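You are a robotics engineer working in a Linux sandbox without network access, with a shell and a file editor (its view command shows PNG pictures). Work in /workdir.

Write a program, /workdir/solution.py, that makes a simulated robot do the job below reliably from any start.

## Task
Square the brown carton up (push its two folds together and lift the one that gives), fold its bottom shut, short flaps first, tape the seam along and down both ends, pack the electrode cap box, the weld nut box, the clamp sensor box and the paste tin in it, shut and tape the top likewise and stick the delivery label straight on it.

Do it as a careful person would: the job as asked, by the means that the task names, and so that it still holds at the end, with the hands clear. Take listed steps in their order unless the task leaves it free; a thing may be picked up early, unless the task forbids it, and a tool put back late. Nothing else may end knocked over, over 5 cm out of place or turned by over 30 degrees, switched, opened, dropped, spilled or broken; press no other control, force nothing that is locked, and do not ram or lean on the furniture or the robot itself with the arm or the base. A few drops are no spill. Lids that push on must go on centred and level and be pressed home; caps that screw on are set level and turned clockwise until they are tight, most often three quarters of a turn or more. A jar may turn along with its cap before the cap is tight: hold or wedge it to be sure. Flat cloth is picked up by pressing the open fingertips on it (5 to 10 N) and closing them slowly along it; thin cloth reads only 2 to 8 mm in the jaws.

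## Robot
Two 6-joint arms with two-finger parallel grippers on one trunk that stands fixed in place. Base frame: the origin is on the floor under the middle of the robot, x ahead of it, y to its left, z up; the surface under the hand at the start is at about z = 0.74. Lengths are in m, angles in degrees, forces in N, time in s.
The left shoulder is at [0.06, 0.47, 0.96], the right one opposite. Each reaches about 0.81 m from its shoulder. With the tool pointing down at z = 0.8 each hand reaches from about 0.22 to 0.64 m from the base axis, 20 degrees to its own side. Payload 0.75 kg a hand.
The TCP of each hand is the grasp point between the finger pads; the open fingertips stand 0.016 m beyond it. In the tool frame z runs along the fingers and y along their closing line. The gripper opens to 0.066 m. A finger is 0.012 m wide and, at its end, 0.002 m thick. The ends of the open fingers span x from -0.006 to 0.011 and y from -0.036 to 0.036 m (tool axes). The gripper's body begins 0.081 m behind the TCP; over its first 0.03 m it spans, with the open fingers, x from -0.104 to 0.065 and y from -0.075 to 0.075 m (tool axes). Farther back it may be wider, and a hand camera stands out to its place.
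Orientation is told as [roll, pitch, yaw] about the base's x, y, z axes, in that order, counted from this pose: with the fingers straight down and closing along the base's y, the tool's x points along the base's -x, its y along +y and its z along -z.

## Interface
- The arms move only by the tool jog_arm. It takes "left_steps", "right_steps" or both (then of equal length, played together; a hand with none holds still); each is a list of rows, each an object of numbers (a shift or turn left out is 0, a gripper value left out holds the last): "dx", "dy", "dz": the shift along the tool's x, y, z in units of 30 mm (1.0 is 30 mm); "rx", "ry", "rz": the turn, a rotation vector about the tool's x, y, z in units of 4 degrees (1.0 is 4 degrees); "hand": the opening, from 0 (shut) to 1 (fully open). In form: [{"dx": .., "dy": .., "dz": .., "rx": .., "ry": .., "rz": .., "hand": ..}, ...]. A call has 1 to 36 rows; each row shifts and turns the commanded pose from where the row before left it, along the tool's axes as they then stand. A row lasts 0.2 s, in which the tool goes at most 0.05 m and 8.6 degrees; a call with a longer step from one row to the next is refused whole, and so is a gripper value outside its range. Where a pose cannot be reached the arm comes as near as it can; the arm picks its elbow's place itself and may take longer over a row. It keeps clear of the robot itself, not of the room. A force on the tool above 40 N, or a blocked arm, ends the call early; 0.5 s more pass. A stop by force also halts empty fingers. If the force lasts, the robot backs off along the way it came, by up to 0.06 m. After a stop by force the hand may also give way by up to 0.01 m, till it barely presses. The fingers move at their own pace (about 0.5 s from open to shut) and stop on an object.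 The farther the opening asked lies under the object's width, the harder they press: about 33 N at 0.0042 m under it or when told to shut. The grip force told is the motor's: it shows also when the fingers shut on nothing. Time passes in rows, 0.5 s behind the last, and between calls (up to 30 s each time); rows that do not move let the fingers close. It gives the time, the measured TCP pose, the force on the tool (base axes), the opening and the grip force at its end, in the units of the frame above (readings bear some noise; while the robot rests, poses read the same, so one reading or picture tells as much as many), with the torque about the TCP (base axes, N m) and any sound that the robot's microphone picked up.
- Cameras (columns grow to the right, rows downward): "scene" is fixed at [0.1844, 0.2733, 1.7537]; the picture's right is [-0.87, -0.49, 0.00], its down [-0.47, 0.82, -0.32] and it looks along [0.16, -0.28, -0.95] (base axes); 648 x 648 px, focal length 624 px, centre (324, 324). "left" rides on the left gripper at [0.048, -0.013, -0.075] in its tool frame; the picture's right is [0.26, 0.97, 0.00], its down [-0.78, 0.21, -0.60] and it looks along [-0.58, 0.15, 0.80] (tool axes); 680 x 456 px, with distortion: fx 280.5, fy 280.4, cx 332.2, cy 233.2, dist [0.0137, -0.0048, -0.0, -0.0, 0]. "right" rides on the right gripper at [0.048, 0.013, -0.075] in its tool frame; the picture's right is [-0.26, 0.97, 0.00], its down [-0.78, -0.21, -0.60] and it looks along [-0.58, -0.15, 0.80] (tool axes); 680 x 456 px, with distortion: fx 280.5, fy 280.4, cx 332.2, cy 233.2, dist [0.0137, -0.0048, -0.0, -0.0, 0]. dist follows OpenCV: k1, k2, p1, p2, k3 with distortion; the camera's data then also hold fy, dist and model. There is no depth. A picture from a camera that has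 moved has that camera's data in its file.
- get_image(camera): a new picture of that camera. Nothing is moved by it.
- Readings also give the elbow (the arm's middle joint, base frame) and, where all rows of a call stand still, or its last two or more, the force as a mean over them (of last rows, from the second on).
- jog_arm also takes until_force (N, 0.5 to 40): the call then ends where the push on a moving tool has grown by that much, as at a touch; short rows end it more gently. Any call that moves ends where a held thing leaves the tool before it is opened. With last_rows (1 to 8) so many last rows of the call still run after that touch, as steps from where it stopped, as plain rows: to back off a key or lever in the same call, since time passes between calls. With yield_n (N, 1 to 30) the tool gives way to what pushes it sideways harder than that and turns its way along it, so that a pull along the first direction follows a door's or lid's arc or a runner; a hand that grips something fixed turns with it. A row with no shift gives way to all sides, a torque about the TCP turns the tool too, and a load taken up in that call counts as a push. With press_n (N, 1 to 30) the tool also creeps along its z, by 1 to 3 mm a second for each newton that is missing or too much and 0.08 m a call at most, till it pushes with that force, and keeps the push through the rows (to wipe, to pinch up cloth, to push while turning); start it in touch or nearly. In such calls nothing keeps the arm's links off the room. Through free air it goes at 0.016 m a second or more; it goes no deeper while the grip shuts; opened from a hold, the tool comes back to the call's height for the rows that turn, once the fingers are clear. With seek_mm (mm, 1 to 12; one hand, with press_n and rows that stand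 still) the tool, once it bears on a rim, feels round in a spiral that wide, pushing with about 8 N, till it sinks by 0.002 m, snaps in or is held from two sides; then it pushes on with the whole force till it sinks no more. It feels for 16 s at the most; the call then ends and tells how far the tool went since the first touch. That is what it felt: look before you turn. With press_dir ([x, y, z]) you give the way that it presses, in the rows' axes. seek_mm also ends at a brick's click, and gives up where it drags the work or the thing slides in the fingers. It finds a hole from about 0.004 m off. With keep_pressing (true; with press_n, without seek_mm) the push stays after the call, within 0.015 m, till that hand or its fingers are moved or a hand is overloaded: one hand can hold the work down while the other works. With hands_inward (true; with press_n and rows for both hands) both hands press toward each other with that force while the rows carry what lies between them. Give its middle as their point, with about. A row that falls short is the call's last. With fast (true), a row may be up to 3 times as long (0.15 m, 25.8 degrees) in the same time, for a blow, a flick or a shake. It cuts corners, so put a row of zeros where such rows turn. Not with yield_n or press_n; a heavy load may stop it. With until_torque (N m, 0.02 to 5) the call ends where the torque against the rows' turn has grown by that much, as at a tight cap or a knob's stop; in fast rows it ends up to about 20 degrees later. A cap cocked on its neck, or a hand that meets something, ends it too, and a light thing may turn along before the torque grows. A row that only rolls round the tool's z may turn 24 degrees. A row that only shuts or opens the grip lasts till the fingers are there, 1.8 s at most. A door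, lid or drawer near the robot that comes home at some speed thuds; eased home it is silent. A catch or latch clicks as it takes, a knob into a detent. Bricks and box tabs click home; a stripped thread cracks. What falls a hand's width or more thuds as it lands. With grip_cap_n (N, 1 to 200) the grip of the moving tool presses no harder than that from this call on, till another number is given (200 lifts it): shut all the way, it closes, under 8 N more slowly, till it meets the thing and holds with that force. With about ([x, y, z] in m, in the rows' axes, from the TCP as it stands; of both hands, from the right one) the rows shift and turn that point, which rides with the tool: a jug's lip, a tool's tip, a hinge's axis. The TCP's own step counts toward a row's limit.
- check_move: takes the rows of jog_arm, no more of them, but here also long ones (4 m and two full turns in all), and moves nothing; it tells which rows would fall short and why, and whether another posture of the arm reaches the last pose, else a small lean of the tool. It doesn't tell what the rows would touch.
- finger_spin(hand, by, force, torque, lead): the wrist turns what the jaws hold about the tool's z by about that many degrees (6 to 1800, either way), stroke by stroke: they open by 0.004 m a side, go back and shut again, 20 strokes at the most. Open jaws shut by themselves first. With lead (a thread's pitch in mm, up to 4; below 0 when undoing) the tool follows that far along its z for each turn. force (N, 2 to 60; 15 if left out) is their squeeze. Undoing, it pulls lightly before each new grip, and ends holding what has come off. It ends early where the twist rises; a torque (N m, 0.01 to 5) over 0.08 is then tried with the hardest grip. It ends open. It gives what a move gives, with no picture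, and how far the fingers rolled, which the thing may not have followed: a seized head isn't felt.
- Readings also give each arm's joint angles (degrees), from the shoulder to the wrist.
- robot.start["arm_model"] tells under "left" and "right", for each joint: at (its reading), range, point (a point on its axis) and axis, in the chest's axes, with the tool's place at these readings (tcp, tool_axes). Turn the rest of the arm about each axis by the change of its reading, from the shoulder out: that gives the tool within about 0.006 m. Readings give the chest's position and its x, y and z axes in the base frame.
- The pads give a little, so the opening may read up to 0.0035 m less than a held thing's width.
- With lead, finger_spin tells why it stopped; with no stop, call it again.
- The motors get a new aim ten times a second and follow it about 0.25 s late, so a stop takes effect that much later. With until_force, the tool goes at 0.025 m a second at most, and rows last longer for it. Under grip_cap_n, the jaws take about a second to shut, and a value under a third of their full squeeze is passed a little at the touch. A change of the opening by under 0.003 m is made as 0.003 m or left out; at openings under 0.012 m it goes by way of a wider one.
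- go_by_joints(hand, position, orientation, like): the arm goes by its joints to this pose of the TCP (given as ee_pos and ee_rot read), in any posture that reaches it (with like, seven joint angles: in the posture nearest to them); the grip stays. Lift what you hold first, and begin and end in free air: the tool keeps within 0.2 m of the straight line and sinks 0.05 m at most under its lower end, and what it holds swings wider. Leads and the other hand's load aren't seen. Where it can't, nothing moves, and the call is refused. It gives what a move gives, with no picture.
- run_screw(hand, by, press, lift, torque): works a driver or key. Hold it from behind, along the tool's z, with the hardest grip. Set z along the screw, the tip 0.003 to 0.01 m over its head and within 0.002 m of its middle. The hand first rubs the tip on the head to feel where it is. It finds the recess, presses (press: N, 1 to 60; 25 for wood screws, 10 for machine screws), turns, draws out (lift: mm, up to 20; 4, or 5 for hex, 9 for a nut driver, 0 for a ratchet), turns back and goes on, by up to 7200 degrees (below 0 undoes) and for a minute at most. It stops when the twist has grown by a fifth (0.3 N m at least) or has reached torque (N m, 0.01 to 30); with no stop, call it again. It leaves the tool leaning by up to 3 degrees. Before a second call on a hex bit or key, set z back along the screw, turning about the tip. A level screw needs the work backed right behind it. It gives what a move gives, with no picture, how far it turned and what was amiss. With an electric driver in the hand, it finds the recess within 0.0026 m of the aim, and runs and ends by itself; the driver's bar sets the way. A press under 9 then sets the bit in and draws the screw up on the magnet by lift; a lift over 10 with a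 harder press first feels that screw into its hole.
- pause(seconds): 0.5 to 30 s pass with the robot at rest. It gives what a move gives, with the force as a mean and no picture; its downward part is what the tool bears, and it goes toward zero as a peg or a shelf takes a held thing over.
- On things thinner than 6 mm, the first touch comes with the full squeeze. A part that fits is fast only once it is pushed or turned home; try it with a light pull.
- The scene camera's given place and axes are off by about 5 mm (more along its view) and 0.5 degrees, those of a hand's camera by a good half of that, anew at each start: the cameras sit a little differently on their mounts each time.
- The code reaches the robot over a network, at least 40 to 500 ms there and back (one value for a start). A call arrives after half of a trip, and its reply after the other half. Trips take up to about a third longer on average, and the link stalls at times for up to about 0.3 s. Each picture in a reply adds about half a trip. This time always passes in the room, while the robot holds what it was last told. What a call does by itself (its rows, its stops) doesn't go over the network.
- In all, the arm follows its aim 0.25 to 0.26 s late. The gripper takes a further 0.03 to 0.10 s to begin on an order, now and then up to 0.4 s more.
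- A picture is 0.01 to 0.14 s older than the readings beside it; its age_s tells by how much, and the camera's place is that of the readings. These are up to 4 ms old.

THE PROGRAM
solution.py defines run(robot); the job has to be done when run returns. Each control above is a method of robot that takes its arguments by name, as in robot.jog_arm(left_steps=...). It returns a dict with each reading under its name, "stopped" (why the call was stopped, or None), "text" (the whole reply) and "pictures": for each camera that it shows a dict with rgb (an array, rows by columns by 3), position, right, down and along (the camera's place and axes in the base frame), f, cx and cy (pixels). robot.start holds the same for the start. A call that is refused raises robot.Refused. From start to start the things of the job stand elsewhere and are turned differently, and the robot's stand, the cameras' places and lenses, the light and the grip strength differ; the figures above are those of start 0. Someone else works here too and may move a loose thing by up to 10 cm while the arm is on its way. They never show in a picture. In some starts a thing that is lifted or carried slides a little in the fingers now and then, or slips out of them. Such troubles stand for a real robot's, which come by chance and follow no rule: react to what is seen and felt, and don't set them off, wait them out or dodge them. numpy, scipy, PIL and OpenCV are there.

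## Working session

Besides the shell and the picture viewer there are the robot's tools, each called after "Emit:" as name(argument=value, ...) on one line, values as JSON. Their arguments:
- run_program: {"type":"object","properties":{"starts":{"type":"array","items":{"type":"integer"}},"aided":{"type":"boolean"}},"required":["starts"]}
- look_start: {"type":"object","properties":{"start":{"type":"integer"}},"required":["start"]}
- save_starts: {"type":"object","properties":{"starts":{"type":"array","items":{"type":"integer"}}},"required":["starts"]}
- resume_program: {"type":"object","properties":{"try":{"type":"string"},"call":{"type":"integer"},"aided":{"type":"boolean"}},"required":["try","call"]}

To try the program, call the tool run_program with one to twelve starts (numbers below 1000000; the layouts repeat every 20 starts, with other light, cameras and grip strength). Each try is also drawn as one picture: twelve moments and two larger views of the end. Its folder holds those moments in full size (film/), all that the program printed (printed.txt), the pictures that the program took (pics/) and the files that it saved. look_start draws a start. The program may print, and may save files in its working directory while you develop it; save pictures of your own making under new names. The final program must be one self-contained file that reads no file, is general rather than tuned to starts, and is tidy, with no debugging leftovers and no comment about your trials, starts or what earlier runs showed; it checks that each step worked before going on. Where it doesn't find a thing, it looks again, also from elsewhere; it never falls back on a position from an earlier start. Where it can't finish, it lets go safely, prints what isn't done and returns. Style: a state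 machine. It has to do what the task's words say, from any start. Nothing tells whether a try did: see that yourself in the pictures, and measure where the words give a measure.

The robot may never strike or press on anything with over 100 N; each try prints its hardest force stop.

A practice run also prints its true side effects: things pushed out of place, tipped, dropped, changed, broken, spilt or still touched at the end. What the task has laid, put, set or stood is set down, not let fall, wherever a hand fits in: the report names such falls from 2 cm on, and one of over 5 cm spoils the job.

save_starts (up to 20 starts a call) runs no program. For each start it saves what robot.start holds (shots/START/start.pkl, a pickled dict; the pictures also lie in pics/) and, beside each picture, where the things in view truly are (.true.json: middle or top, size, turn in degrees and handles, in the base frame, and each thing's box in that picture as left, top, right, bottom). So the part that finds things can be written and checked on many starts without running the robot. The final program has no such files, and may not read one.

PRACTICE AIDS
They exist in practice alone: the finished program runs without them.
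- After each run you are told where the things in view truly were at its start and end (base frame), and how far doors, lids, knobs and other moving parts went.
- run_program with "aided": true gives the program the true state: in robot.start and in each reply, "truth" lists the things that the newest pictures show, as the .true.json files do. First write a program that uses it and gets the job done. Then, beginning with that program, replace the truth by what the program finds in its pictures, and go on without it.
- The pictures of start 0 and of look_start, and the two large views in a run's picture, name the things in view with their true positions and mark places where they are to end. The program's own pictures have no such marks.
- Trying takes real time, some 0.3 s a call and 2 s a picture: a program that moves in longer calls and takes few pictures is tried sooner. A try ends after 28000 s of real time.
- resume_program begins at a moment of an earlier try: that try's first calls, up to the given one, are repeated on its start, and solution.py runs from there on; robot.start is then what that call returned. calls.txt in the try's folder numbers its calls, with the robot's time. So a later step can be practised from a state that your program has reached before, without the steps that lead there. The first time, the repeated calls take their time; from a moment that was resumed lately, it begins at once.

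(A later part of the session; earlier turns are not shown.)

```bash
cd /workdir; ls; wc -l src/*.py; cat src/10_math.py src/15_solids.py src/16_things.py
```

```text
__pycache__
dev
old
pics
runs
shots
solution.py
src
start0
v
  130 src/10_math.py
  141 src/15_solids.py
   67 src/16_things.py
  355 src/20_arms.py
  146 src/30_views.py
  197 src/40_fit.py
  156 src/50_ways.py
  136 src/60_bench.py
  121 src/65_hands.py
  378 src/70_job.py
 1827 total
import copy
from collections import Counter
from itertools import islice

import cv2
import numpy as np
from scipy import sparse
from scipy.sparse.csgraph import connected_components
from scipy.sparse.linalg import spsolve

X, Y, Z = np.eye(3)
TABLE = 0.74
SIDES = {"left": -1.0, "right": 1.0}


class Failed(Exception):
    """A step did not work."""


class Stopped(Failed):
    """The robot ended a move early."""


# ---------------------------------------------------------------- geometry

def vec(*values):
    return np.array(values, float)


def norm(v):
    return float(np.linalg.norm(v))


def unit(v):
    return np.asarray(v, float) / norm(v)


def cosd(angle):
    return np.cos(np.radians(angle))


def sind(angle):
    return np.sin(np.radians(angle))


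def wrap(angle, period=360.0):
    return (angle + period / 2) % period - period / 2


def heading(v):
    return float(np.degrees(np.arctan2(v[1], v[0])))


def turn(rotvec):
    """Rotation matrix of a rotation vector in degrees."""
    return cv2.Rodrigues(np.radians(np.asarray(rotvec, float)))[0]


def rotvec(rotation):
    return np.degrees(cv2.Rodrigues(np.ascontiguousarray(rotation))[0].ravel())


def axes_zx(z, x):
    z = unit(z)
    x = unit(x - z * (x @ z))
    return np.column_stack([x, np.cross(z, x), z])


def axes_zy(z, y):
    z = unit(z)
    y = unit(y - z * (y @ z))
    return np.column_stack([np.cross(y, z), y, z])


class Pose:
    """A place p and axes R. pose @ pose chains two, pose(point) maps points."""

    def __init__(self, p=(0, 0, 0), R=np.eye(3)):
        self.p = np.array(p, float)
        self.R = np.array(R, float)

    def __matmul__(self, other):
        return Pose(self.p + self.R @ other.p, self.R @ other.R)

    def __call__(self, *points):
        points = np.asarray(points[0] if len(points) == 1 else points, float)
        return points @ self.R.T + self.p

    def __add__(self, shift):
        return Pose(self.p + shift, self.R)

    def inverse(self):
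        return Pose(-self.R.T @ self.p, self.R.T)

    def toward(self, other, part):
        return Pose(self.p + part * (other.p - self.p), self.R @ turn(part * rotvec(self.R.T @ other.R)))

    def gap(self, other):
        """Distance and angle to another pose."""
        return norm(other.p - self.p), norm(rotvec(self.R.T @ other.R))


def level(p, yaw):
    return Pose(p, turn(yaw * Z))


def place_of(pose):
    """(x, y, yaw) of a level pose; None of None."""
    return pose and vec(*pose.p[:2], heading(pose.R[:, 0]))


DOWN = np.diag([-1.0, 1.0, -1.0])
FINGERTIP = vec(0, 0, 0.016)
FULL_OPENING = 0.066


def tool_at(point, R, held=FINGERTIP):
    """The tool pose with axes R that puts the tool's point `held` at `point`."""
    return Pose(np.asarray(point, float) - R @ held, R)


def from_euler(angles):
    roll, pitch, yaw = angles
    return turn(yaw * Z) @ turn(pitch * Y) @ turn(roll * X) @ DOWN


def to_euler(R):
    M = R @ DOWN
    return np.degrees([np.arctan2(M[2, 1], M[2, 2]), -np.arcsin(np.clip(M[2, 0], -1, 1)),
                       np.arctan2(M[1, 0], M[0, 0])])


# ---------------------------------------------------------------- solids

class Solid:
    """A block with its middle and axes at `pose`."""

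    def __init__(self, pose, size):
        self.pose = pose
        self.size = np.array(size, float)

    def moved(self, pose):
        return Solid(pose @ self.pose, self.size)

    def corners(self):
        return self.pose(np.array([(x, y, z) for x in (-0.5, 0.5) for y in (-0.5, 0.5) for z in (-0.5, 0.5)]) * self.size)

    def skin(self, spacing):
        """Points spread over its faces."""
        ticks = [np.linspace(-0.5, 0.5, int(np.ceil(length / spacing)) + 1) for length in self.size]
        grid = np.stack(np.meshgrid(*ticks), -1).reshape(-1, 3)
        return self.pose(grid[np.abs(grid).max(1) > 0.499] * self.size)


def span(xs, ys, zs):
    low, high = np.sort([xs, ys, zs]).T
    return Solid(Pose((low + high) / 2), high - low)


def drum(middle, radius, height):
    """Points round both ends of an upright cylinder."""
    return np.array([(radius * cosd(a), radius * sind(a), z * height) for a in range(0, 360, 15) for z in (-0.5, 0.5)]) + middle


class Crowd:
    """Solids gathered for quick tests of distance."""

    def __init__(self, solids):
        self.middles = np.array([s.pose.p for s in solids]).reshape(-1, 3)
        self.axes = np.array([s.pose.R for s in solids]).reshape(-1, 3, 3)
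        self.halves = np.array([s.size / 2 for s in solids]).reshape(-1, 1, 3)

    def distance(self, points, horizon=0.06):
        """The least distance from the points to a solid: below zero inside one, and `horizon` at the most."""
        middle = points.mean(0)
        radius = np.linalg.norm(points - middle, axis=1).max()
        near = self.distances(middle[None], slice(None))[:, 0] < radius + horizon
        return min(horizon, float(self.distances(points, near).min())) if near.any() else horizon

    def distances(self, points, chosen):
        over = np.abs((points - self.middles[chosen, None]) @ self.axes[chosen]) - self.halves[chosen]
        return np.linalg.norm(np.maximum(over, 0), axis=2) + np.minimum(over.max(2), 0)


WRIST_PARTS = [span((-0.026, 0.026), (-0.075, 0.075), (-0.112, -0.081)),
               span((0.026, 0.066), (-0.03, 0.03), (-0.112, -0.078)),
               span((-0.107, -0.026), (-0.022, 0.022), (-0.13, -0.081)),
               span((-0.045, 0.035), (-0.036, 0.036), (-0.22, -0.112))]
WRIST_SKIN = np.vstack([part.skin(0.02) for part in WRIST_PARTS])
FINGER_SKIN = np.array([(x * (1 + 22 * back), y * (0.003 + 0.38 * back), 0.016 - back)
                        for back in np.linspace(0, 0.09, 8) for x in (-0.006, 0.009) for y in (0, 1)])
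FOREARM_PART = span((-0.032, 0.032), (-0.036, 0.036), (-0.33, 0))
FOREARM_SKIN = FOREARM_PART.skin(0.04)
FURNITURE = [span((-0.5, 1.2), (-1.2, 1.2), (0.5, TABLE)), span((-0.5, 0.165), (-0.7, 0.7), (0.5, 0.835))]


def hand_skin(width):
    finger = FINGER_SKIN + Y * width / 2
    return np.vstack([WRIST_SKIN, finger, finger * (1, -1, 1)])


def hand_solids(width):
    return WRIST_PARTS + [span((-0.012, 0.016), (-width / 2 - 0.014, width / 2 + 0.014), (-0.025, 0.016)),
                          span((-0.018, 0.026), (-width / 2 - 0.034, width / 2 + 0.034), (-0.081, -0.025))]


# ---------------------------------------------------------------- the carton's shape

LENGTH, WIDTH, HEIGHT, CARD = 0.24, 0.17, 0.101, 0.004
FLAT = 2.5
WALLS = ("front", "right", "back", "left")
HINGE = {"front": 0.0505, "back": 0.0505, "left": 0.047, "right": 0.047}
FLAP = {"front": 0.087, "back": 0.087, "left": 0.086, "right": 0.086}
HALF_LENGTH, HALF_WIDTH, HALF_HEIGHT = LENGTH / 2 + CARD, WIDTH / 2 + CARD, HEIGHT / 2 + CARD / 2


class Carton:
    """The carton on the table. In its own axes x runs across it, y along it and z through its two ends.

    `place` is (x, y, yaw) of its middle. Lying, its +z end faces the robot. `spread` is the angle between
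    the front and the left wall: 0 when flat, 90 when square. `flaps` holds the angles of the flaps at the
    +z end, 0 when open and 90 when shut; `sealed` tells whether the other end is shut.
    """

    def __init__(self, place, lying=False, spread=90.0, sealed=False, flaps=(0, 0, 0, 0)):
        self.place, self.lying, self.spread, self.sealed = np.array(place, float), lying, spread, sealed
        self.flaps = np.array(flaps, float)
        rise = CARD + WIDTH / 2 * sind(spread) if lying else HALF_HEIGHT if sealed else HINGE["front"] + FLAP["front"]
        self.middle = level((*place[:2], TABLE + rise), place[2])
        self.pose = self.middle @ Pose(R=turn(-90 * lying * Y))

    def changed(self, **changes):
        return Carton(**{name: changes.get(name, getattr(self, name)) for name in ("place", "lying", "spread", "sealed", "flaps")})

    def fold(self, name):
        """A fold between two walls, named by the wall that follows it."""
        across = WIDTH / 2 * vec(sind(self.spread), -cosd(self.spread), 0)
        x, y = {"front": (-1, 1), "right": (-1, -1), "back": (1, -1), "left": (1, 1)}[name]
        return x * across + y * LENGTH / 2 * Y

    def wall(self, name):
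        """The middle of a wall; x points out of the carton."""
        start, end = self.fold(name), self.fold(WALLS[(WALLS.index(name) + 1) % 4])
        R = axes_zy(Z, end - start)
        return self.pose @ Pose((start + end) / 2 + R[:, 0] * CARD / 2, R)

    def underside(self):
        """The level pose of the wall on which it lies."""
        return Pose((*self.wall("front").p[:2], TABLE), self.middle.R)

    def opened(self, underside, spread):
        """The carton as it would lie on that underside."""
        return self.changed(place=(*underside(0, -WIDTH / 2 * cosd(spread), 0)[:2], place_of(underside)[2]), spread=spread)

    def flap(self, end, name, angle=None):
        """The middle of a flap's crease; x points out of its outer face and z toward its free edge."""
        if angle is None:
            angle = self.flaps[WALLS.index(name)] if end > 0 else 90 * self.sealed
        return self.wall(name) @ Pose(R=np.diag([1.0, end, end])) @ Pose(HINGE[name] * Z, turn(-angle * Y))

    def solids(self):
        panels = []
        for name in WALLS:
            long = name in ("front", "back")
            panels.append(Solid(self.wall(name), (CARD, LENGTH if long else WIDTH, HEIGHT)))
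            panels += [Solid(self.flap(end, name) @ Pose(FLAP[name] / 2 * Z), (CARD, LENGTH if long else WIDTH - 0.006, FLAP[name]))
                       for end in (1, -1)]
        return panels

    def pieces(self):
        return [panel.corners() for panel in self.solids()]


# ---------------------------------------------------------------- the other things' shapes

class Item:
    """A thing to pack. `pose` is that of its middle, with x along its length; None once it is packed."""

    def __init__(self, name, colour, size, slot):
        self.name, self.colour, self.size, self.slot = name, colour, vec(*size), vec(*slot)
        self.round = size[0] == size[1]
        self.pose = None

    def resting(self, place):
        return level((*place[:2], TABLE + self.size[2] / 2), place[2])

    def solid(self, pose=None):
        return Solid(pose or self.pose, self.size)

    def grips(self, tilts):
        """Poses of the tool, in the item's axes, that take it across its width."""
        point = (max(self.size[2] - 0.01, 0.024) - self.size[2] / 2) * Z
        return [Pose(point, turn(spin * Z) @ turn(pitch * Y) @ turn(roll * X) @ DOWN)
                for pitch, roll in tilts for spin in range(0, 360, 30 if self.round else 180)]

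    def label(self, place):
        """The white label on its top."""
        top = self.resting(place) + Z * self.size[2] / 2
        return [drum(top.p, 0.0265, 0)[::2] if self.round else Solid(top, self.size * (0.9, 0.735, 0)).corners()]


def packing_list():
    """The items, each with its corner of the carton as signs of x and y."""
    return [Item("electrode cap box", "orange", (0.088, 0.04, 0.028), (1, -1)),
            Item("weld nut box", "green", (0.07, 0.048, 0.038), (1, 1)),
            Item("clamp sensor box", "blue", (0.095, 0.045, 0.034), (-1, 1)),
            Item("paste tin", "yellow", (0.056, 0.056, 0.037), (-1, -1))]


# The tape gun's axes: x from the middle of its handle to its head, z up as it lies on its side.
GUN_PARTS = [span((-0.06, 0.08), (-0.014, 0.014), (-0.018, 0.018)), span((0.17, 0.246), (-0.045, 0.0), (-0.028, 0.028)),
             *(Solid(level((0.127, 0.026, 0), angle), (0.1, 0.041, 0.052)) for angle in (0, 45, 90, 135))]
GUN_MASS, GUN_CENTRE = 0.4, vec(0.113, 0.01, 0)
ROLLER, ROLLER_RADIUS = vec(0.233, -0.0314, 0), 0.012
GUN_GRIP = Pose((0.043, 0, -0.011), turn(180 * Z) @ DOWN)


def gun_resting(place):
    return level((*place[:2], TABLE + 0.029), place[2])


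def gun_pieces(pose, whole_roll=False):
    """Its red handle, and its roll of tape or only the red hub of that."""
    roll = drum((0.127, 0.0265, 0), 0.0533, 0.048) if whole_roll else drum((0.127, 0.0265, 0.027), 0.0363, 0)[::2]
    return [pose(span((-0.059, 0.065), (-0.0098, 0.0098), (-0.015, 0.015)).corners()), pose(roll)]


# The label's axes: x along it, from the end that hangs over the feeder's edge.
LABEL_SIZE, FEEDER_HEIGHT = vec(0.114, 0.076, 0), 0.075
FEEDER = span((-0.035, 0.087), (-0.061, 0.061), (-FEEDER_HEIGHT, 0))


def label_resting(place):
    return level((*place[:2], TABLE + FEEDER_HEIGHT), place[2])


LEAFLET_WIDTH, LEAFLET_HEIGHT, LEAFLET_LEAN = 0.42, 0.306, 30.0
BACK_WALL = span((0.76, 0.9), (-1, 1), (TABLE, 1.6))
```

```bash
cd /workdir; cat src/20_arms.py src/30_views.py
```

```text
# ---------------------------------------------------------------- arms

UPPER_ARM, FOREARM, HAND = vec(0.06, 0, 0.3), 0.3, 0.2
JOINT_RANGE = np.array([[-165, 165], [-98, 67], [17, 173], [-168, 168], [-98, 112], [-168, 168]], float)
FRICTION = vec(0.11, 0.12, 0.36, 0.22, 0.22, 0.16)
FRICTION_PER_NM = vec(0, 0.08, 0, 0, 0, 0)
SAG_PER_NM = vec(0, 0.18, 0.06, 0.7, 0.3, 0.8)
GIVE_PER_NM = vec(0.85, 0.22, 0.25, 1.0, 0.8, 1.0)


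def shoulder(side):
    return vec(0.06, -0.47 * SIDES[side], 0.96)


def chain(side, q):
    """Tool pose, and a point on each joint's axis with that axis."""
    s = SIDES[side]
    base = turn(s * q[0] * Z)
    upper = base @ turn(q[1] * Y)
    fore = base @ turn((q[1] + q[2]) * Y)
    elbow = shoulder(side) + upper @ UPPER_ARM
    wrist = elbow + FOREARM * fore[:, 2]
    rolled = fore @ turn(s * q[3] * Z)
    R = rolled @ turn(q[4] * Y) @ turn(s * q[5] * Z)
    points = np.array([shoulder(side), shoulder(side), elbow, wrist, wrist, wrist])
    axes = np.array([s * Z, base[:, 1], base[:, 1], s * fore[:, 2], rolled[:, 1], s * R[:, 2]])
    return Pose(wrist + HAND * R[:, 2], R), points, axes


def forward(side, q):
    return chain(side, q)[0]


def postures(side, pose):
    """The joint angles that give a tool pose, whatever their ranges: with the wrist bent down, and bent up."""
    s = SIDES[side]
    w = pose.p - HAND * pose.R[:, 2] - shoulder(side)
    a, b = norm(UPPER_ARM), FOREARM
    cosine = (w @ w - a * a - b * b) / (2 * a * b)
    if abs(cosine) > 1:
        return []
    bend, crank = np.degrees(np.arccos(cosine)), heading(UPPER_ARM[[2, 0]])
    lean = heading((w[2], np.hypot(w[0], w[1]))) - heading((a + b * cosine, b * sind(bend))) - crank
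    M = (turn(heading(w) * Z) @ turn((lean + bend + crank) * Y)).T @ pose.R
    pitch = np.degrees(np.arccos(np.clip(M[2, 2], -1, 1)))
    roll, spin = heading(M[:2, 2]), heading((-M[2, 0], M[2, 1]))
    return [vec(s * heading(w), lean, bend + crank, s * wrap(roll + flip), sign * pitch, s * wrap(spin + flip))
            for flip, sign in ((0, 1), (180, -1))]


def inverse(side, pose, near=None):
    """Joint angles for a tool pose (nearest to `near`, else with the wrist bent down), or None."""
    q = min(postures(side, pose), key=lambda q: -q[4] if near is None else np.abs(q - near).sum(), default=None)
    return q if q is not None and np.all(q >= JOINT_RANGE[:, 0]) and np.all(q <= JOINT_RANGE[:, 1]) else None


class Load:
    """A thing in a hand: the tool's pose in its axes, its width there, and its solids, centre of mass and working point."""

    def __init__(self, thing, grip, width, solids, mass=0.0, centre=(0, 0, 0), point=None):
        self.thing, self.grip, self.width, self.mass = thing, grip, width, mass
        held = grip.inverse()
        self.solids, self.centre = [solid.moved(held) for solid in solids], held(centre)
        self.point = FINGERTIP if point is None else held(point)
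        self.skin = np.vstack([np.zeros((0, 3))] + [solid.skin(0.02) for solid in self.solids])


NOTHING = Load(None, Pose(), 0, [])


def weight_torques(side, q, load):
    """The torque of the arm's and its load's weight about each joint."""
    tool, points, axes = chain(side, q)
    masses = [(2, 0.8, (points[1] + points[2]) / 2), (3, 0.9, (points[2] + points[3]) / 2),
              (6, 0.75, tool(-0.015, 0, -0.105)), (6, load.mass, tool(load.centre))]
    torques = np.zeros(6)
    for joints, mass, centre in masses:
        arm = centre - points[:joints]
        torques[:joints] += 9.81 * mass * (axes[:joints, 1] * arm[:, 0] - axes[:joints, 0] * arm[:, 1])
    return torques


def push_torques(side, q, force, point):
    """The joint torques with which the tool's `point` pushes with `force`."""
    tool, points, axes = chain(side, q)
    return np.cross(axes, tool(point) - points) @ force


def comfort(q):
    """At least 1 where the joints are well inside their ranges and the arm is not stretched out."""
    return min((q - JOINT_RANGE[:, 0]).min(), (JOINT_RANGE[:, 1] - q).min(), q[2] - 42, abs(q[4]) - 2) / 12


class Key:
    """A moment on a hand's way: the tool's pose, its opening (None holds it) and the force that it pushes with.

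    `pace` is how far the tool may go in one row on its way there.
    """

    def __init__(self, pose, opening=None, push=(0, 0, 0), pace=0.015):
        self.pose, self.opening, self.push, self.pace = pose, opening, np.array(push, float), pace

    def rows_to(self, key, point):
        distance, angle = (self.pose @ Pose(point)).gap(key.pose @ Pose(point))
        shutting = 0 if None in (self.opening, key.opening) else abs(key.opening - self.opening)
        return int(np.ceil(max(distance / key.pace, angle / 5, norm(key.push - self.push) / 4, shutting / 0.008, 1) - 1e-6))

    def toward(self, key, part, point):
        pose = (self.pose @ Pose(point)).toward(key.pose @ Pose(point), part) @ Pose(-point)
        opening = key.opening if None in (self.opening, key.opening) else self.opening + part * (key.opening - self.opening)
        return Key(pose, opening, self.push + part * (key.push - self.push))


def filled_in(keys):
    """The keys, with more of them between those that lie far apart."""
    full = keys[:1]
    for a, b in zip(keys, keys[1:]):
        distance, angle = a.pose.gap(b.pose)
        count = int(max(distance / 0.035, angle / 16)) + 1
        full += [a.toward(b, i / count, FINGERTIP) for i in range(1, count + 1)]
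    return full


class Arm:
    """One arm. Its poses are true ones: the joints' zero errors, sag and friction are allowed for."""

    def __init__(self, side):
        self.side = side
        self.zero, self.shift = np.zeros(6), np.zeros(3)
        self.load = NOTHING

    def recalibrate(self, zero, shift):
        self.q = self.q + zero - self.zero
        self.zero, self.shift = zero, shift

    def read(self, reply):
        self.angles = np.delete(np.array(reply[self.side + "_joint angles"], float), 2)
        self.reading = Pose(reply[self.side + "_ee_pos"], from_euler(reply[self.side + "_ee_rot"]))
        self.width, self.force = float(reply[self.side + "_width"]), vec(*reply[self.side + "_wrist_force"])

    def at(self, q):
        return forward(self.side, q) + self.shift

    def reach(self, pose, near=None):
        return inverse(self.side, pose + -self.shift, near)

    @property
    def pose(self):
        return self.at(self.angles + self.zero)

    @property
    def goal(self):
        return self.at(self.q)

    def take_measured(self):
        """The robot has set its command to where the arm is."""
        self.sent, self.opening = self.reading, None
        self.lead, self.push = np.zeros(6), np.zeros(3)
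        self.q = self.angles + self.zero

    def command_for(self, q):
        """Step the goal to q; gives the joint angles to ask for so that the arm gets there."""
        self.lead = np.clip(self.lead + (q - self.q) / 0.2, -1, 1)
        self.q = q
        torques = weight_torques(self.side, q, self.load)
        friction = FRICTION + FRICTION_PER_NM * np.abs(torques)
        give = GIVE_PER_NM * push_torques(self.side, q, self.push, self.load.point)
        return q - self.zero - SAG_PER_NM * torques + self.lead * friction + give

    def frames(self, q):
        tool, points, axes = chain(self.side, q)
        return tool + self.shift, Pose(points[3] + self.shift, axes_zy(points[3] - points[2], axes[4]))

    def solids(self, q=None, width=None):
        tool, forearm = self.frames(self.q if q is None else q)
        parts = hand_solids(self.width if width is None else width) + self.load.solids
        return [part.moved(tool) for part in parts] + [FOREARM_PART.moved(forearm)]

    def clearance(self, q, crowd, width):
        """How far the arm is from the crowd; without a width, the fingers and what they hold do not count."""
        tool, forearm = self.frames(q)
        hand = WRIST_SKIN if width is None else np.vstack([hand_skin(width), self.load.skin])
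        return min(crowd.distance(tool(hand)), crowd.distance(forearm(FOREARM_SKIN)))

    def line(self, start, keys):
        """Joint angles for a row of keys, or None where the arm cannot follow them."""
        path = [start]
        for key in keys:
            path.append(self.reach(key.pose, path[-1]))
            if path[-1] is None or np.abs(path[-1] - path[-2]).max() > 100:
                return None
        return path[1:]

    def rehearse(self, keys, clear, touched, bar=-np.inf):
        """How well the arm would get through the keys (1 at best, below 0 if not at all), and its joint path.

        It is to keep off the crowd `clear`; only its fingers may touch the crowd `touched`.
        Ways that do no better than `bar` are not followed up.
        """
        best = (-np.inf, None)
        if not all(postures(self.side, key.pose + -self.shift) for key in keys):
            return best
        keys = filled_in(keys)
        for first in postures(self.side, keys[0].pose + -self.shift):
            path = self.line(first, keys)
            if path:
                merit, width = min(1, *map(comfort, path)) - 0.1 * (first[4] < 0), self.width
                for q, key in zip(path, keys):
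                    width = width if key.opening is None else key.opening
                    if merit > max(bar, best[0]):
                        merit = min(merit, self.clearance(q, clear, width) / 0.02, self.clearance(q, touched, None) / 0.015)
                best = max(best, (merit, path), key=lambda found: found[0])
        return best


def other(side):
    return "left" if side == "right" else "right"


def joint_steps(side, start, end, step, swing):
    """Even steps of the joints, in each of which the tool goes and turns no more than so much."""
    samples = [forward(side, q) for q in np.linspace(start, end, 7)]
    count = max(6 * max(d / step, a / swing) for d, a in (a.gap(b) for a, b in zip(samples, samples[1:])))
    count = max(count, np.abs(end - start).max() / (1.6 * swing), 1)
    return list(np.linspace(start, end, int(np.ceil(count)) + 1)[1:])


def find_route(arm, end, crowd, width, margin):
    """Joint angles, from where the arm is to `end`, between which it moves clear of the crowd."""
    side, start = arm.side, arm.q
    ends = [(forward(side, q)(FINGERTIP), arm.clearance(q, crowd, width)) for q in (start, end)]

    def free(a, b):
        steps = joint_steps(side, a, b, 0.015, 5.0)
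        for q in steps[::-4] + steps:
            tip = forward(side, q)(FINGERTIP)
            needed = min(margin, *(gap - 0.003 + 0.1 * norm(tip - at) for at, gap in ends))
            if arm.clearance(q, crowd, width) < needed:
                return False
        return True

    if free(start, end):
        return [start, end]
    chance = np.random.default_rng(0)

    def aside(q):
        for _ in range(20):
            pose = forward(side, q)
            shift = chance.uniform(0, 0.12) * Z - chance.uniform(0, 0.08) * pose.R[:, 2] + chance.normal(0, 0.03, 3)
            found = inverse(side, pose + shift, q)
            if found is not None:
                return found
        return q - chance.uniform(3, 15) * np.eye(6)[1]

    def cost(route):
        return sum(norm((b - a) * (1, 1, 1, 0.4, 0.4, 0.25)) for a, b in zip(route, route[1:]))

    for stops in (1, 2, 3):
        routes = [[start] + [aside(start + (end - start) * part) for part in parts] + [end]
                  for parts in np.sort(np.clip(chance.uniform(-0.4, 1.4, (40 * stops, stops)), 0, 1))]
        for route in sorted(routes, key=cost):
            if all(free(a, b) for a, b in zip(route, route[1:])):
                return route
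    raise Failed(f"the {side} arm finds no free way")


class Arms:
    """Both arms, moved together through jog_arm."""

    def __init__(self, robot):
        self.robot = robot
        self.left, self.right = Arm("left"), Arm("right")
        self.note(robot.start)
        self.left.take_measured()
        self.right.take_measured()

    def __getitem__(self, side):
        return getattr(self, side)

    def note(self, reply):
        self.left.read(reply)
        self.right.read(reply)

    def anchor(self, side):
        """Give a free arm its goal as an absolute pose, so that later steps count from a known place."""
        arm = self[side]
        q = arm.command_for(arm.q)
        arm.sent = forward(side, q)
        self.note(self.robot.go_by_joints(hand=side, position=arm.sent.p.tolist(),
                                          orientation=to_euler(arm.sent.R).tolist(),
                                          like=np.insert(q, 2, 0).tolist()))

    def jog(self, **arguments):
        reply = self.robot.jog_arm(**arguments)
        self.note(reply)
        if reply["stopped"]:
            self.left.take_measured()
            self.right.take_measured()
            raise Stopped(reply["stopped"])

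    def play(self, paths):
        """Run equally long paths of joint angles, each with an opening and a push."""
        rows = {side: [] for side in paths}
        for moments in zip(*paths.values()):
            targets, count = {}, 1
            for side, (q, _, push) in zip(paths, moments):
                arm = self[side]
                arm.push, swing = push, np.abs(q - arm.q).max()
                targets[side] = forward(side, arm.command_for(q))
                distance, angle = arm.sent.gap(targets[side])
                count = max(count, distance / 0.048, angle / 8.3, swing / 12.5)
            for left in range(int(np.ceil(count)), 0, -1):
                for side, (_, opening, _) in zip(paths, moments):
                    arm = self[side]
                    before, arm.sent = arm.sent, arm.sent.toward(targets[side], 1 / left)
                    step = before.inverse() @ arm.sent
                    row = dict(zip(("dx", "dy", "dz", "rx", "ry", "rz"), np.r_[step.p / 0.03, rotvec(step.R) / 4].tolist()))
                    if opening is not None:
                        arm.opening, row["hand"] = opening, float(np.clip(opening / FULL_OPENING, 0, 1))
                    rows[side].append(row)
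        for first in range(0, max(map(len, rows.values())), 36):
            self.jog(**{side + "_steps": rows[side][first:first + 36] for side in paths})

    def follow(self, **tracks):
        """Move one hand or both, in step, straight from key to key."""
        between = {side: [] for side in tracks}
        at = {side: Key(self[side].goal, self[side].opening, self[side].push) for side in tracks}
        for keys in zip(*tracks.values()):
            count = max(at[side].rows_to(key, self[side].load.point) for side, key in zip(tracks, keys))
            for side, key in zip(tracks, keys):
                between[side] += [at[side].toward(key, i / count, self[side].load.point) for i in range(1, count + 1)]
                at[side] = key
        paths = {side: self[side].line(self[side].q, keys) for side, keys in between.items()}
        if None in paths.values():
            raise Failed("an arm cannot follow its path")
        self.play({side: [(q, key.opening, key.push) for q, key in zip(paths[side], between[side])] for side in tracks})

    def travel(self, side, end, things, opening=None, margin=0.025):
        """A free move to joint angles, round the things and the other arm."""
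        arm = self[side]
        crowd = Crowd(things + FURNITURE + self[other(side)].solids())
        if arm.clearance(end, crowd, arm.width if opening is None else opening) < 0:
            raise Failed(f"there is no room where the {side} hand is to go")
        narrow = arm.width if opening is None else min(arm.width, opening)
        stops = find_route(arm, end, crowd, narrow, margin)
        path = [arm.q] * int((arm.width - narrow) / 0.025)
        path += [q for a, b in zip(stops, stops[1:]) for q in joint_steps(side, a, b, 0.04, 7.5)]
        narrowing = opening if narrow == opening else None
        self.play({side: [(q, narrowing, np.zeros(3)) for q in path] + [(end, opening, np.zeros(3))] * 2 * (narrowing != opening)})

    def grip(self, side, opening, **options):
        self[side].opening = opening
        self.jog(**{side + "_steps": [{"hand": float(np.clip(opening / FULL_OPENING, 0, 1))}]}, **options)


# ---------------------------------------------------------------- cameras and their calibration

CAMERAS = ("left", "right", "scene")
CAMERA_ON_TOOL = {side: Pose((0.048, s * 0.013, -0.075), axes_zx((-0.58, -s * 0.15, 0.80), vec(-s * 0.26, 0.97, 0)))
                  for side, s in SIDES.items()}
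ARM_SPREAD = [1.0, 0.6, 0.6, 3.0, 2.0, 3.0] + [0.003] * 3
MOUNT_SPREAD = {camera: [0.007] * 3 + [0.6] * 3 if camera == "scene" else [0.003] * 3 + [0.3] * 3 for camera in CAMERAS}
WOBBLE = [0.0005] * 3 + [0.06] * 3


class View:
    """A picture freed of distortion. Its pose has x to the right, y downward and z along the line of sight."""

    def __init__(self, camera, picture, angles=None):
        self.camera, self.angles = camera, angles
        self.focal = vec(picture["f"], picture.get("fy", picture["f"]))
        self.centre = vec(picture["cx"], picture["cy"]) - 0.5
        self.rgb = np.ascontiguousarray(picture["rgb"])
        if "dist" in picture:
            lens = np.column_stack([np.diag([*self.focal, 0])[:, :2], [*self.centre, 1]])
            self.rgb = cv2.undistort(self.rgb, lens, np.array(picture["dist"], float))
        self.size = np.array(self.rgb.shape[1::-1])
        self.told = self.pose = Pose(picture["position"], axes_zx(picture["along"], np.array(picture["right"])))
        self.table, self.maps = None, {}

    def correct(self, errors):
        """Allow for six joint zeros, the shift of the shoulder, and the shift and turn of the camera on its mount."""
        self.pose = self.told @ Pose(errors[9:12], turn(errors[12:]))
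        if self.angles is not None:
            read, true = forward(self.camera, self.angles), forward(self.camera, self.angles + errors[:6])
            self.pose = true @ read.inverse() @ self.pose + errors[6:9]

    def depths(self, points):
        return (points - self.pose.p) @ self.pose.R[:, 2]

    def pixels(self, points):
        local = (points - self.pose.p) @ self.pose.R
        return self.centre + self.focal * local[..., :2] / np.maximum(local[..., 2:], 0.01)

    def rays(self, pixels):
        flat = (np.asarray(pixels, float) - self.centre) / self.focal
        rays = np.concatenate([flat, np.ones_like(flat[..., :1])], -1) @ self.pose.R.T
        return rays / np.linalg.norm(rays, axis=-1, keepdims=True)

    def on_level(self, pixels, z):
        """Where the pixels' rays meet the level plane at height z."""
        rays = self.rays(pixels)
        return self.pose.p + rays * (z - self.pose.p[2]) / np.minimum(rays[..., 2:], -1e-3)

    def shows(self, pixels, border=4):
        return np.all((pixels > border) & (pixels < self.size - 1 - border), axis=-1)


def features(view):
    grey = cv2.cvtColor(view.rgb, cv2.COLOR_RGB2GRAY)
    lit = cv2.GaussianBlur(grey, (0, 0), 6) > 0.4 * np.percentile(grey, 85)
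    mask = cv2.erode(lit.astype(np.uint8), np.ones((5, 5)))
    spots, looks = cv2.SIFT_create(2500, contrastThreshold=0.02).detectAndCompute(grey, mask)
    if looks is None:
        return np.zeros((0, 2)), np.zeros((0, 128), np.float32)
    return np.array([spot.pt for spot in spots]) - 0.25, np.sqrt(looks / looks.sum(1, keepdims=True))


def meeting_point(origins, rays):
    """The point nearest to some rays, and how widely they fan out."""
    across = np.eye(3) - rays[:, :, None] * rays[:, None, :]
    total = across.sum(0)
    return np.linalg.solve(total + 1e-9 * np.eye(3), np.einsum("nij,nj->i", across, origins)), np.linalg.eigvalsh(total)[0]


def landmarks(views):
    """Spots seen in several views: their places, and rows of (view, landmark, column, row) for each sighting."""
    found = [features(view) for view in views]
    links = []
    first = np.cumsum([0] + [len(pixels) for pixels, _ in found])
    for i, j in zip(*np.triu_indices(len(views), 1)):
        if min(len(found[i][0]), len(found[j][0])) < 12:
            continue
        pairs = np.array([(a.queryIdx, a.trainIdx) for a, b in cv2.BFMatcher().knnMatch(found[i][1], found[j][1], k=2)
                          if a.distance < 0.75 * b.distance])
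        if len(pairs) >= 12:
            flat = [(found[k][0][pairs[:, n]] - views[k].centre) / views[k].focal for n, k in enumerate((i, j))]
            agree = cv2.findEssentialMat(*flat, np.eye(3), cv2.RANSAC, 0.999, 1 / 280)[1]
            if agree is not None and agree.sum() >= 12:
                links += list(pairs[agree.ravel() > 0] + first[[i, j]])
    links = np.array(links, int).reshape(-1, 2)
    groups = connected_components(sparse.coo_matrix((np.ones(len(links)), links.T), shape=(first[-1],) * 2))[1]
    owners = np.repeat(np.arange(len(views)), np.diff(first))
    pixels = np.vstack([pixels for pixels, _ in found])
    places, sightings = [], []
    for group in np.flatnonzero(np.bincount(groups) >= 2):
        members = np.flatnonzero(groups == group)
        seen = [(views[owners[m]], pixels[m]) for m in members]
        place, fan = meeting_point(np.array([v.pose.p for v, _ in seen]), np.array([v.rays(px) for v, px in seen]))
        if (len(set(owners[members])) == len(members) and fan > 0.02 and norm(place - (0.5, 0, 0.85)) < 0.7
                and all(norm(v.pixels(place) - px) < 0.15 * v.focal[0] for v, px in seen)):
            sightings += [(owners[m], len(places), *pixels[m]) for m in members]
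            places.append(place)
    return np.array(places).reshape(-1, 3), np.array(sightings).reshape(-1, 4)


def adjust(views, places, sightings, pinned=()):
    """Fit the arms' errors and the cameras' mounts so that all views agree on the landmarks.

    The heights of the `pinned` landmarks are known. Sets the views' poses; gives a row of errors for each
    of CAMERAS, the landmarks' places and, for each view, how many of its sightings agree.
    """
    seer, mark = sightings[:, :2].astype(int).T
    owner = np.array([CAMERAS.index(view.camera) for view in views])
    focal, centre = np.array([v.focal for v in views])[seer], np.array([v.centre for v in views])[seer]
    loose = np.full(places.shape, 0.3)
    loose[list(pinned), 2] = 0.002
    spread = np.concatenate([*(ARM_SPREAD + MOUNT_SPREAD[camera] for camera in CAMERAS), WOBBLE * len(views), loose.ravel()])
    state = np.zeros(len(spread))
    errors = state[:45].reshape(-1, 15)
    wobble = state[45:-places.size].reshape(-1, 6)
    drift = state[-places.size:].reshape(-1, 3)
    columns = np.hstack([15 * owner[seer, None] + np.arange(15), 45 + 6 * seer[:, None] + np.arange(6),
                         45 + wobble.size + 3 * mark[:, None] + np.arange(3)])
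    for tolerance in np.geomspace(20, 0.6, 18):
        effects = np.zeros((len(views), 6, 21))
        for view, own, shaken, effect in zip(views, errors[owner], wobble, effects):
            view.correct(own + np.r_[np.zeros(9), shaken])
            effect[:, 9:] = np.tile(np.kron(np.diag([1, np.pi / 180]), view.pose.R), 2)
            if view.angles is not None:
                _, points, axes = chain(view.camera, view.angles + own[:6])
                effect[:, :6] = np.radians(np.hstack([np.cross(axes, view.pose.p - points), axes]).T)
                effect[:3, 6:9] = np.eye(3)
        axes = np.array([view.pose.R.T for view in views])[seer]
        offset = (places + drift)[mark] - np.array([view.pose.p for view in views])[seer]
        local = np.einsum("nij,nj->ni", axes, offset)
        depth = np.maximum(local[:, 2:], 0.05)
        miss = centre + focal * local[:, :2] / depth - sightings[:, 2:]
        by_place = (axes[:, :2] - (local[:, :2] / depth)[:, :, None] * axes[:, 2:]) * (focal / depth)[:, :, None]
        by_pose = np.concatenate([-by_place, np.cross(by_place, offset[:, None])], 2)
        weight = 2 / np.sqrt(1 + (miss ** 2).sum(1) / tolerance ** 2)
        slopes = np.concatenate([by_pose @ effects[seer], by_place], 2) * weight[:, None, None]
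        system = sparse.csr_matrix((slopes.ravel(), np.repeat(columns, 2, 0).ravel(), np.arange(0, slopes.size + 1, 24)),
                                   shape=(miss.size, len(state)))
        state -= spsolve((system.T @ system + sparse.diags(spread ** -2)).tocsc(),
                         system.T @ (miss * weight[:, None]).ravel() + state / spread ** 2)
    agreeing = np.linalg.norm(miss, axis=1) < 1
    sure = np.bincount(mark, agreeing) >= np.maximum(np.bincount(mark) - 1, 3)
    return errors, np.where(sure[:, None], places + drift, np.nan), np.bincount(seer, agreeing)
```

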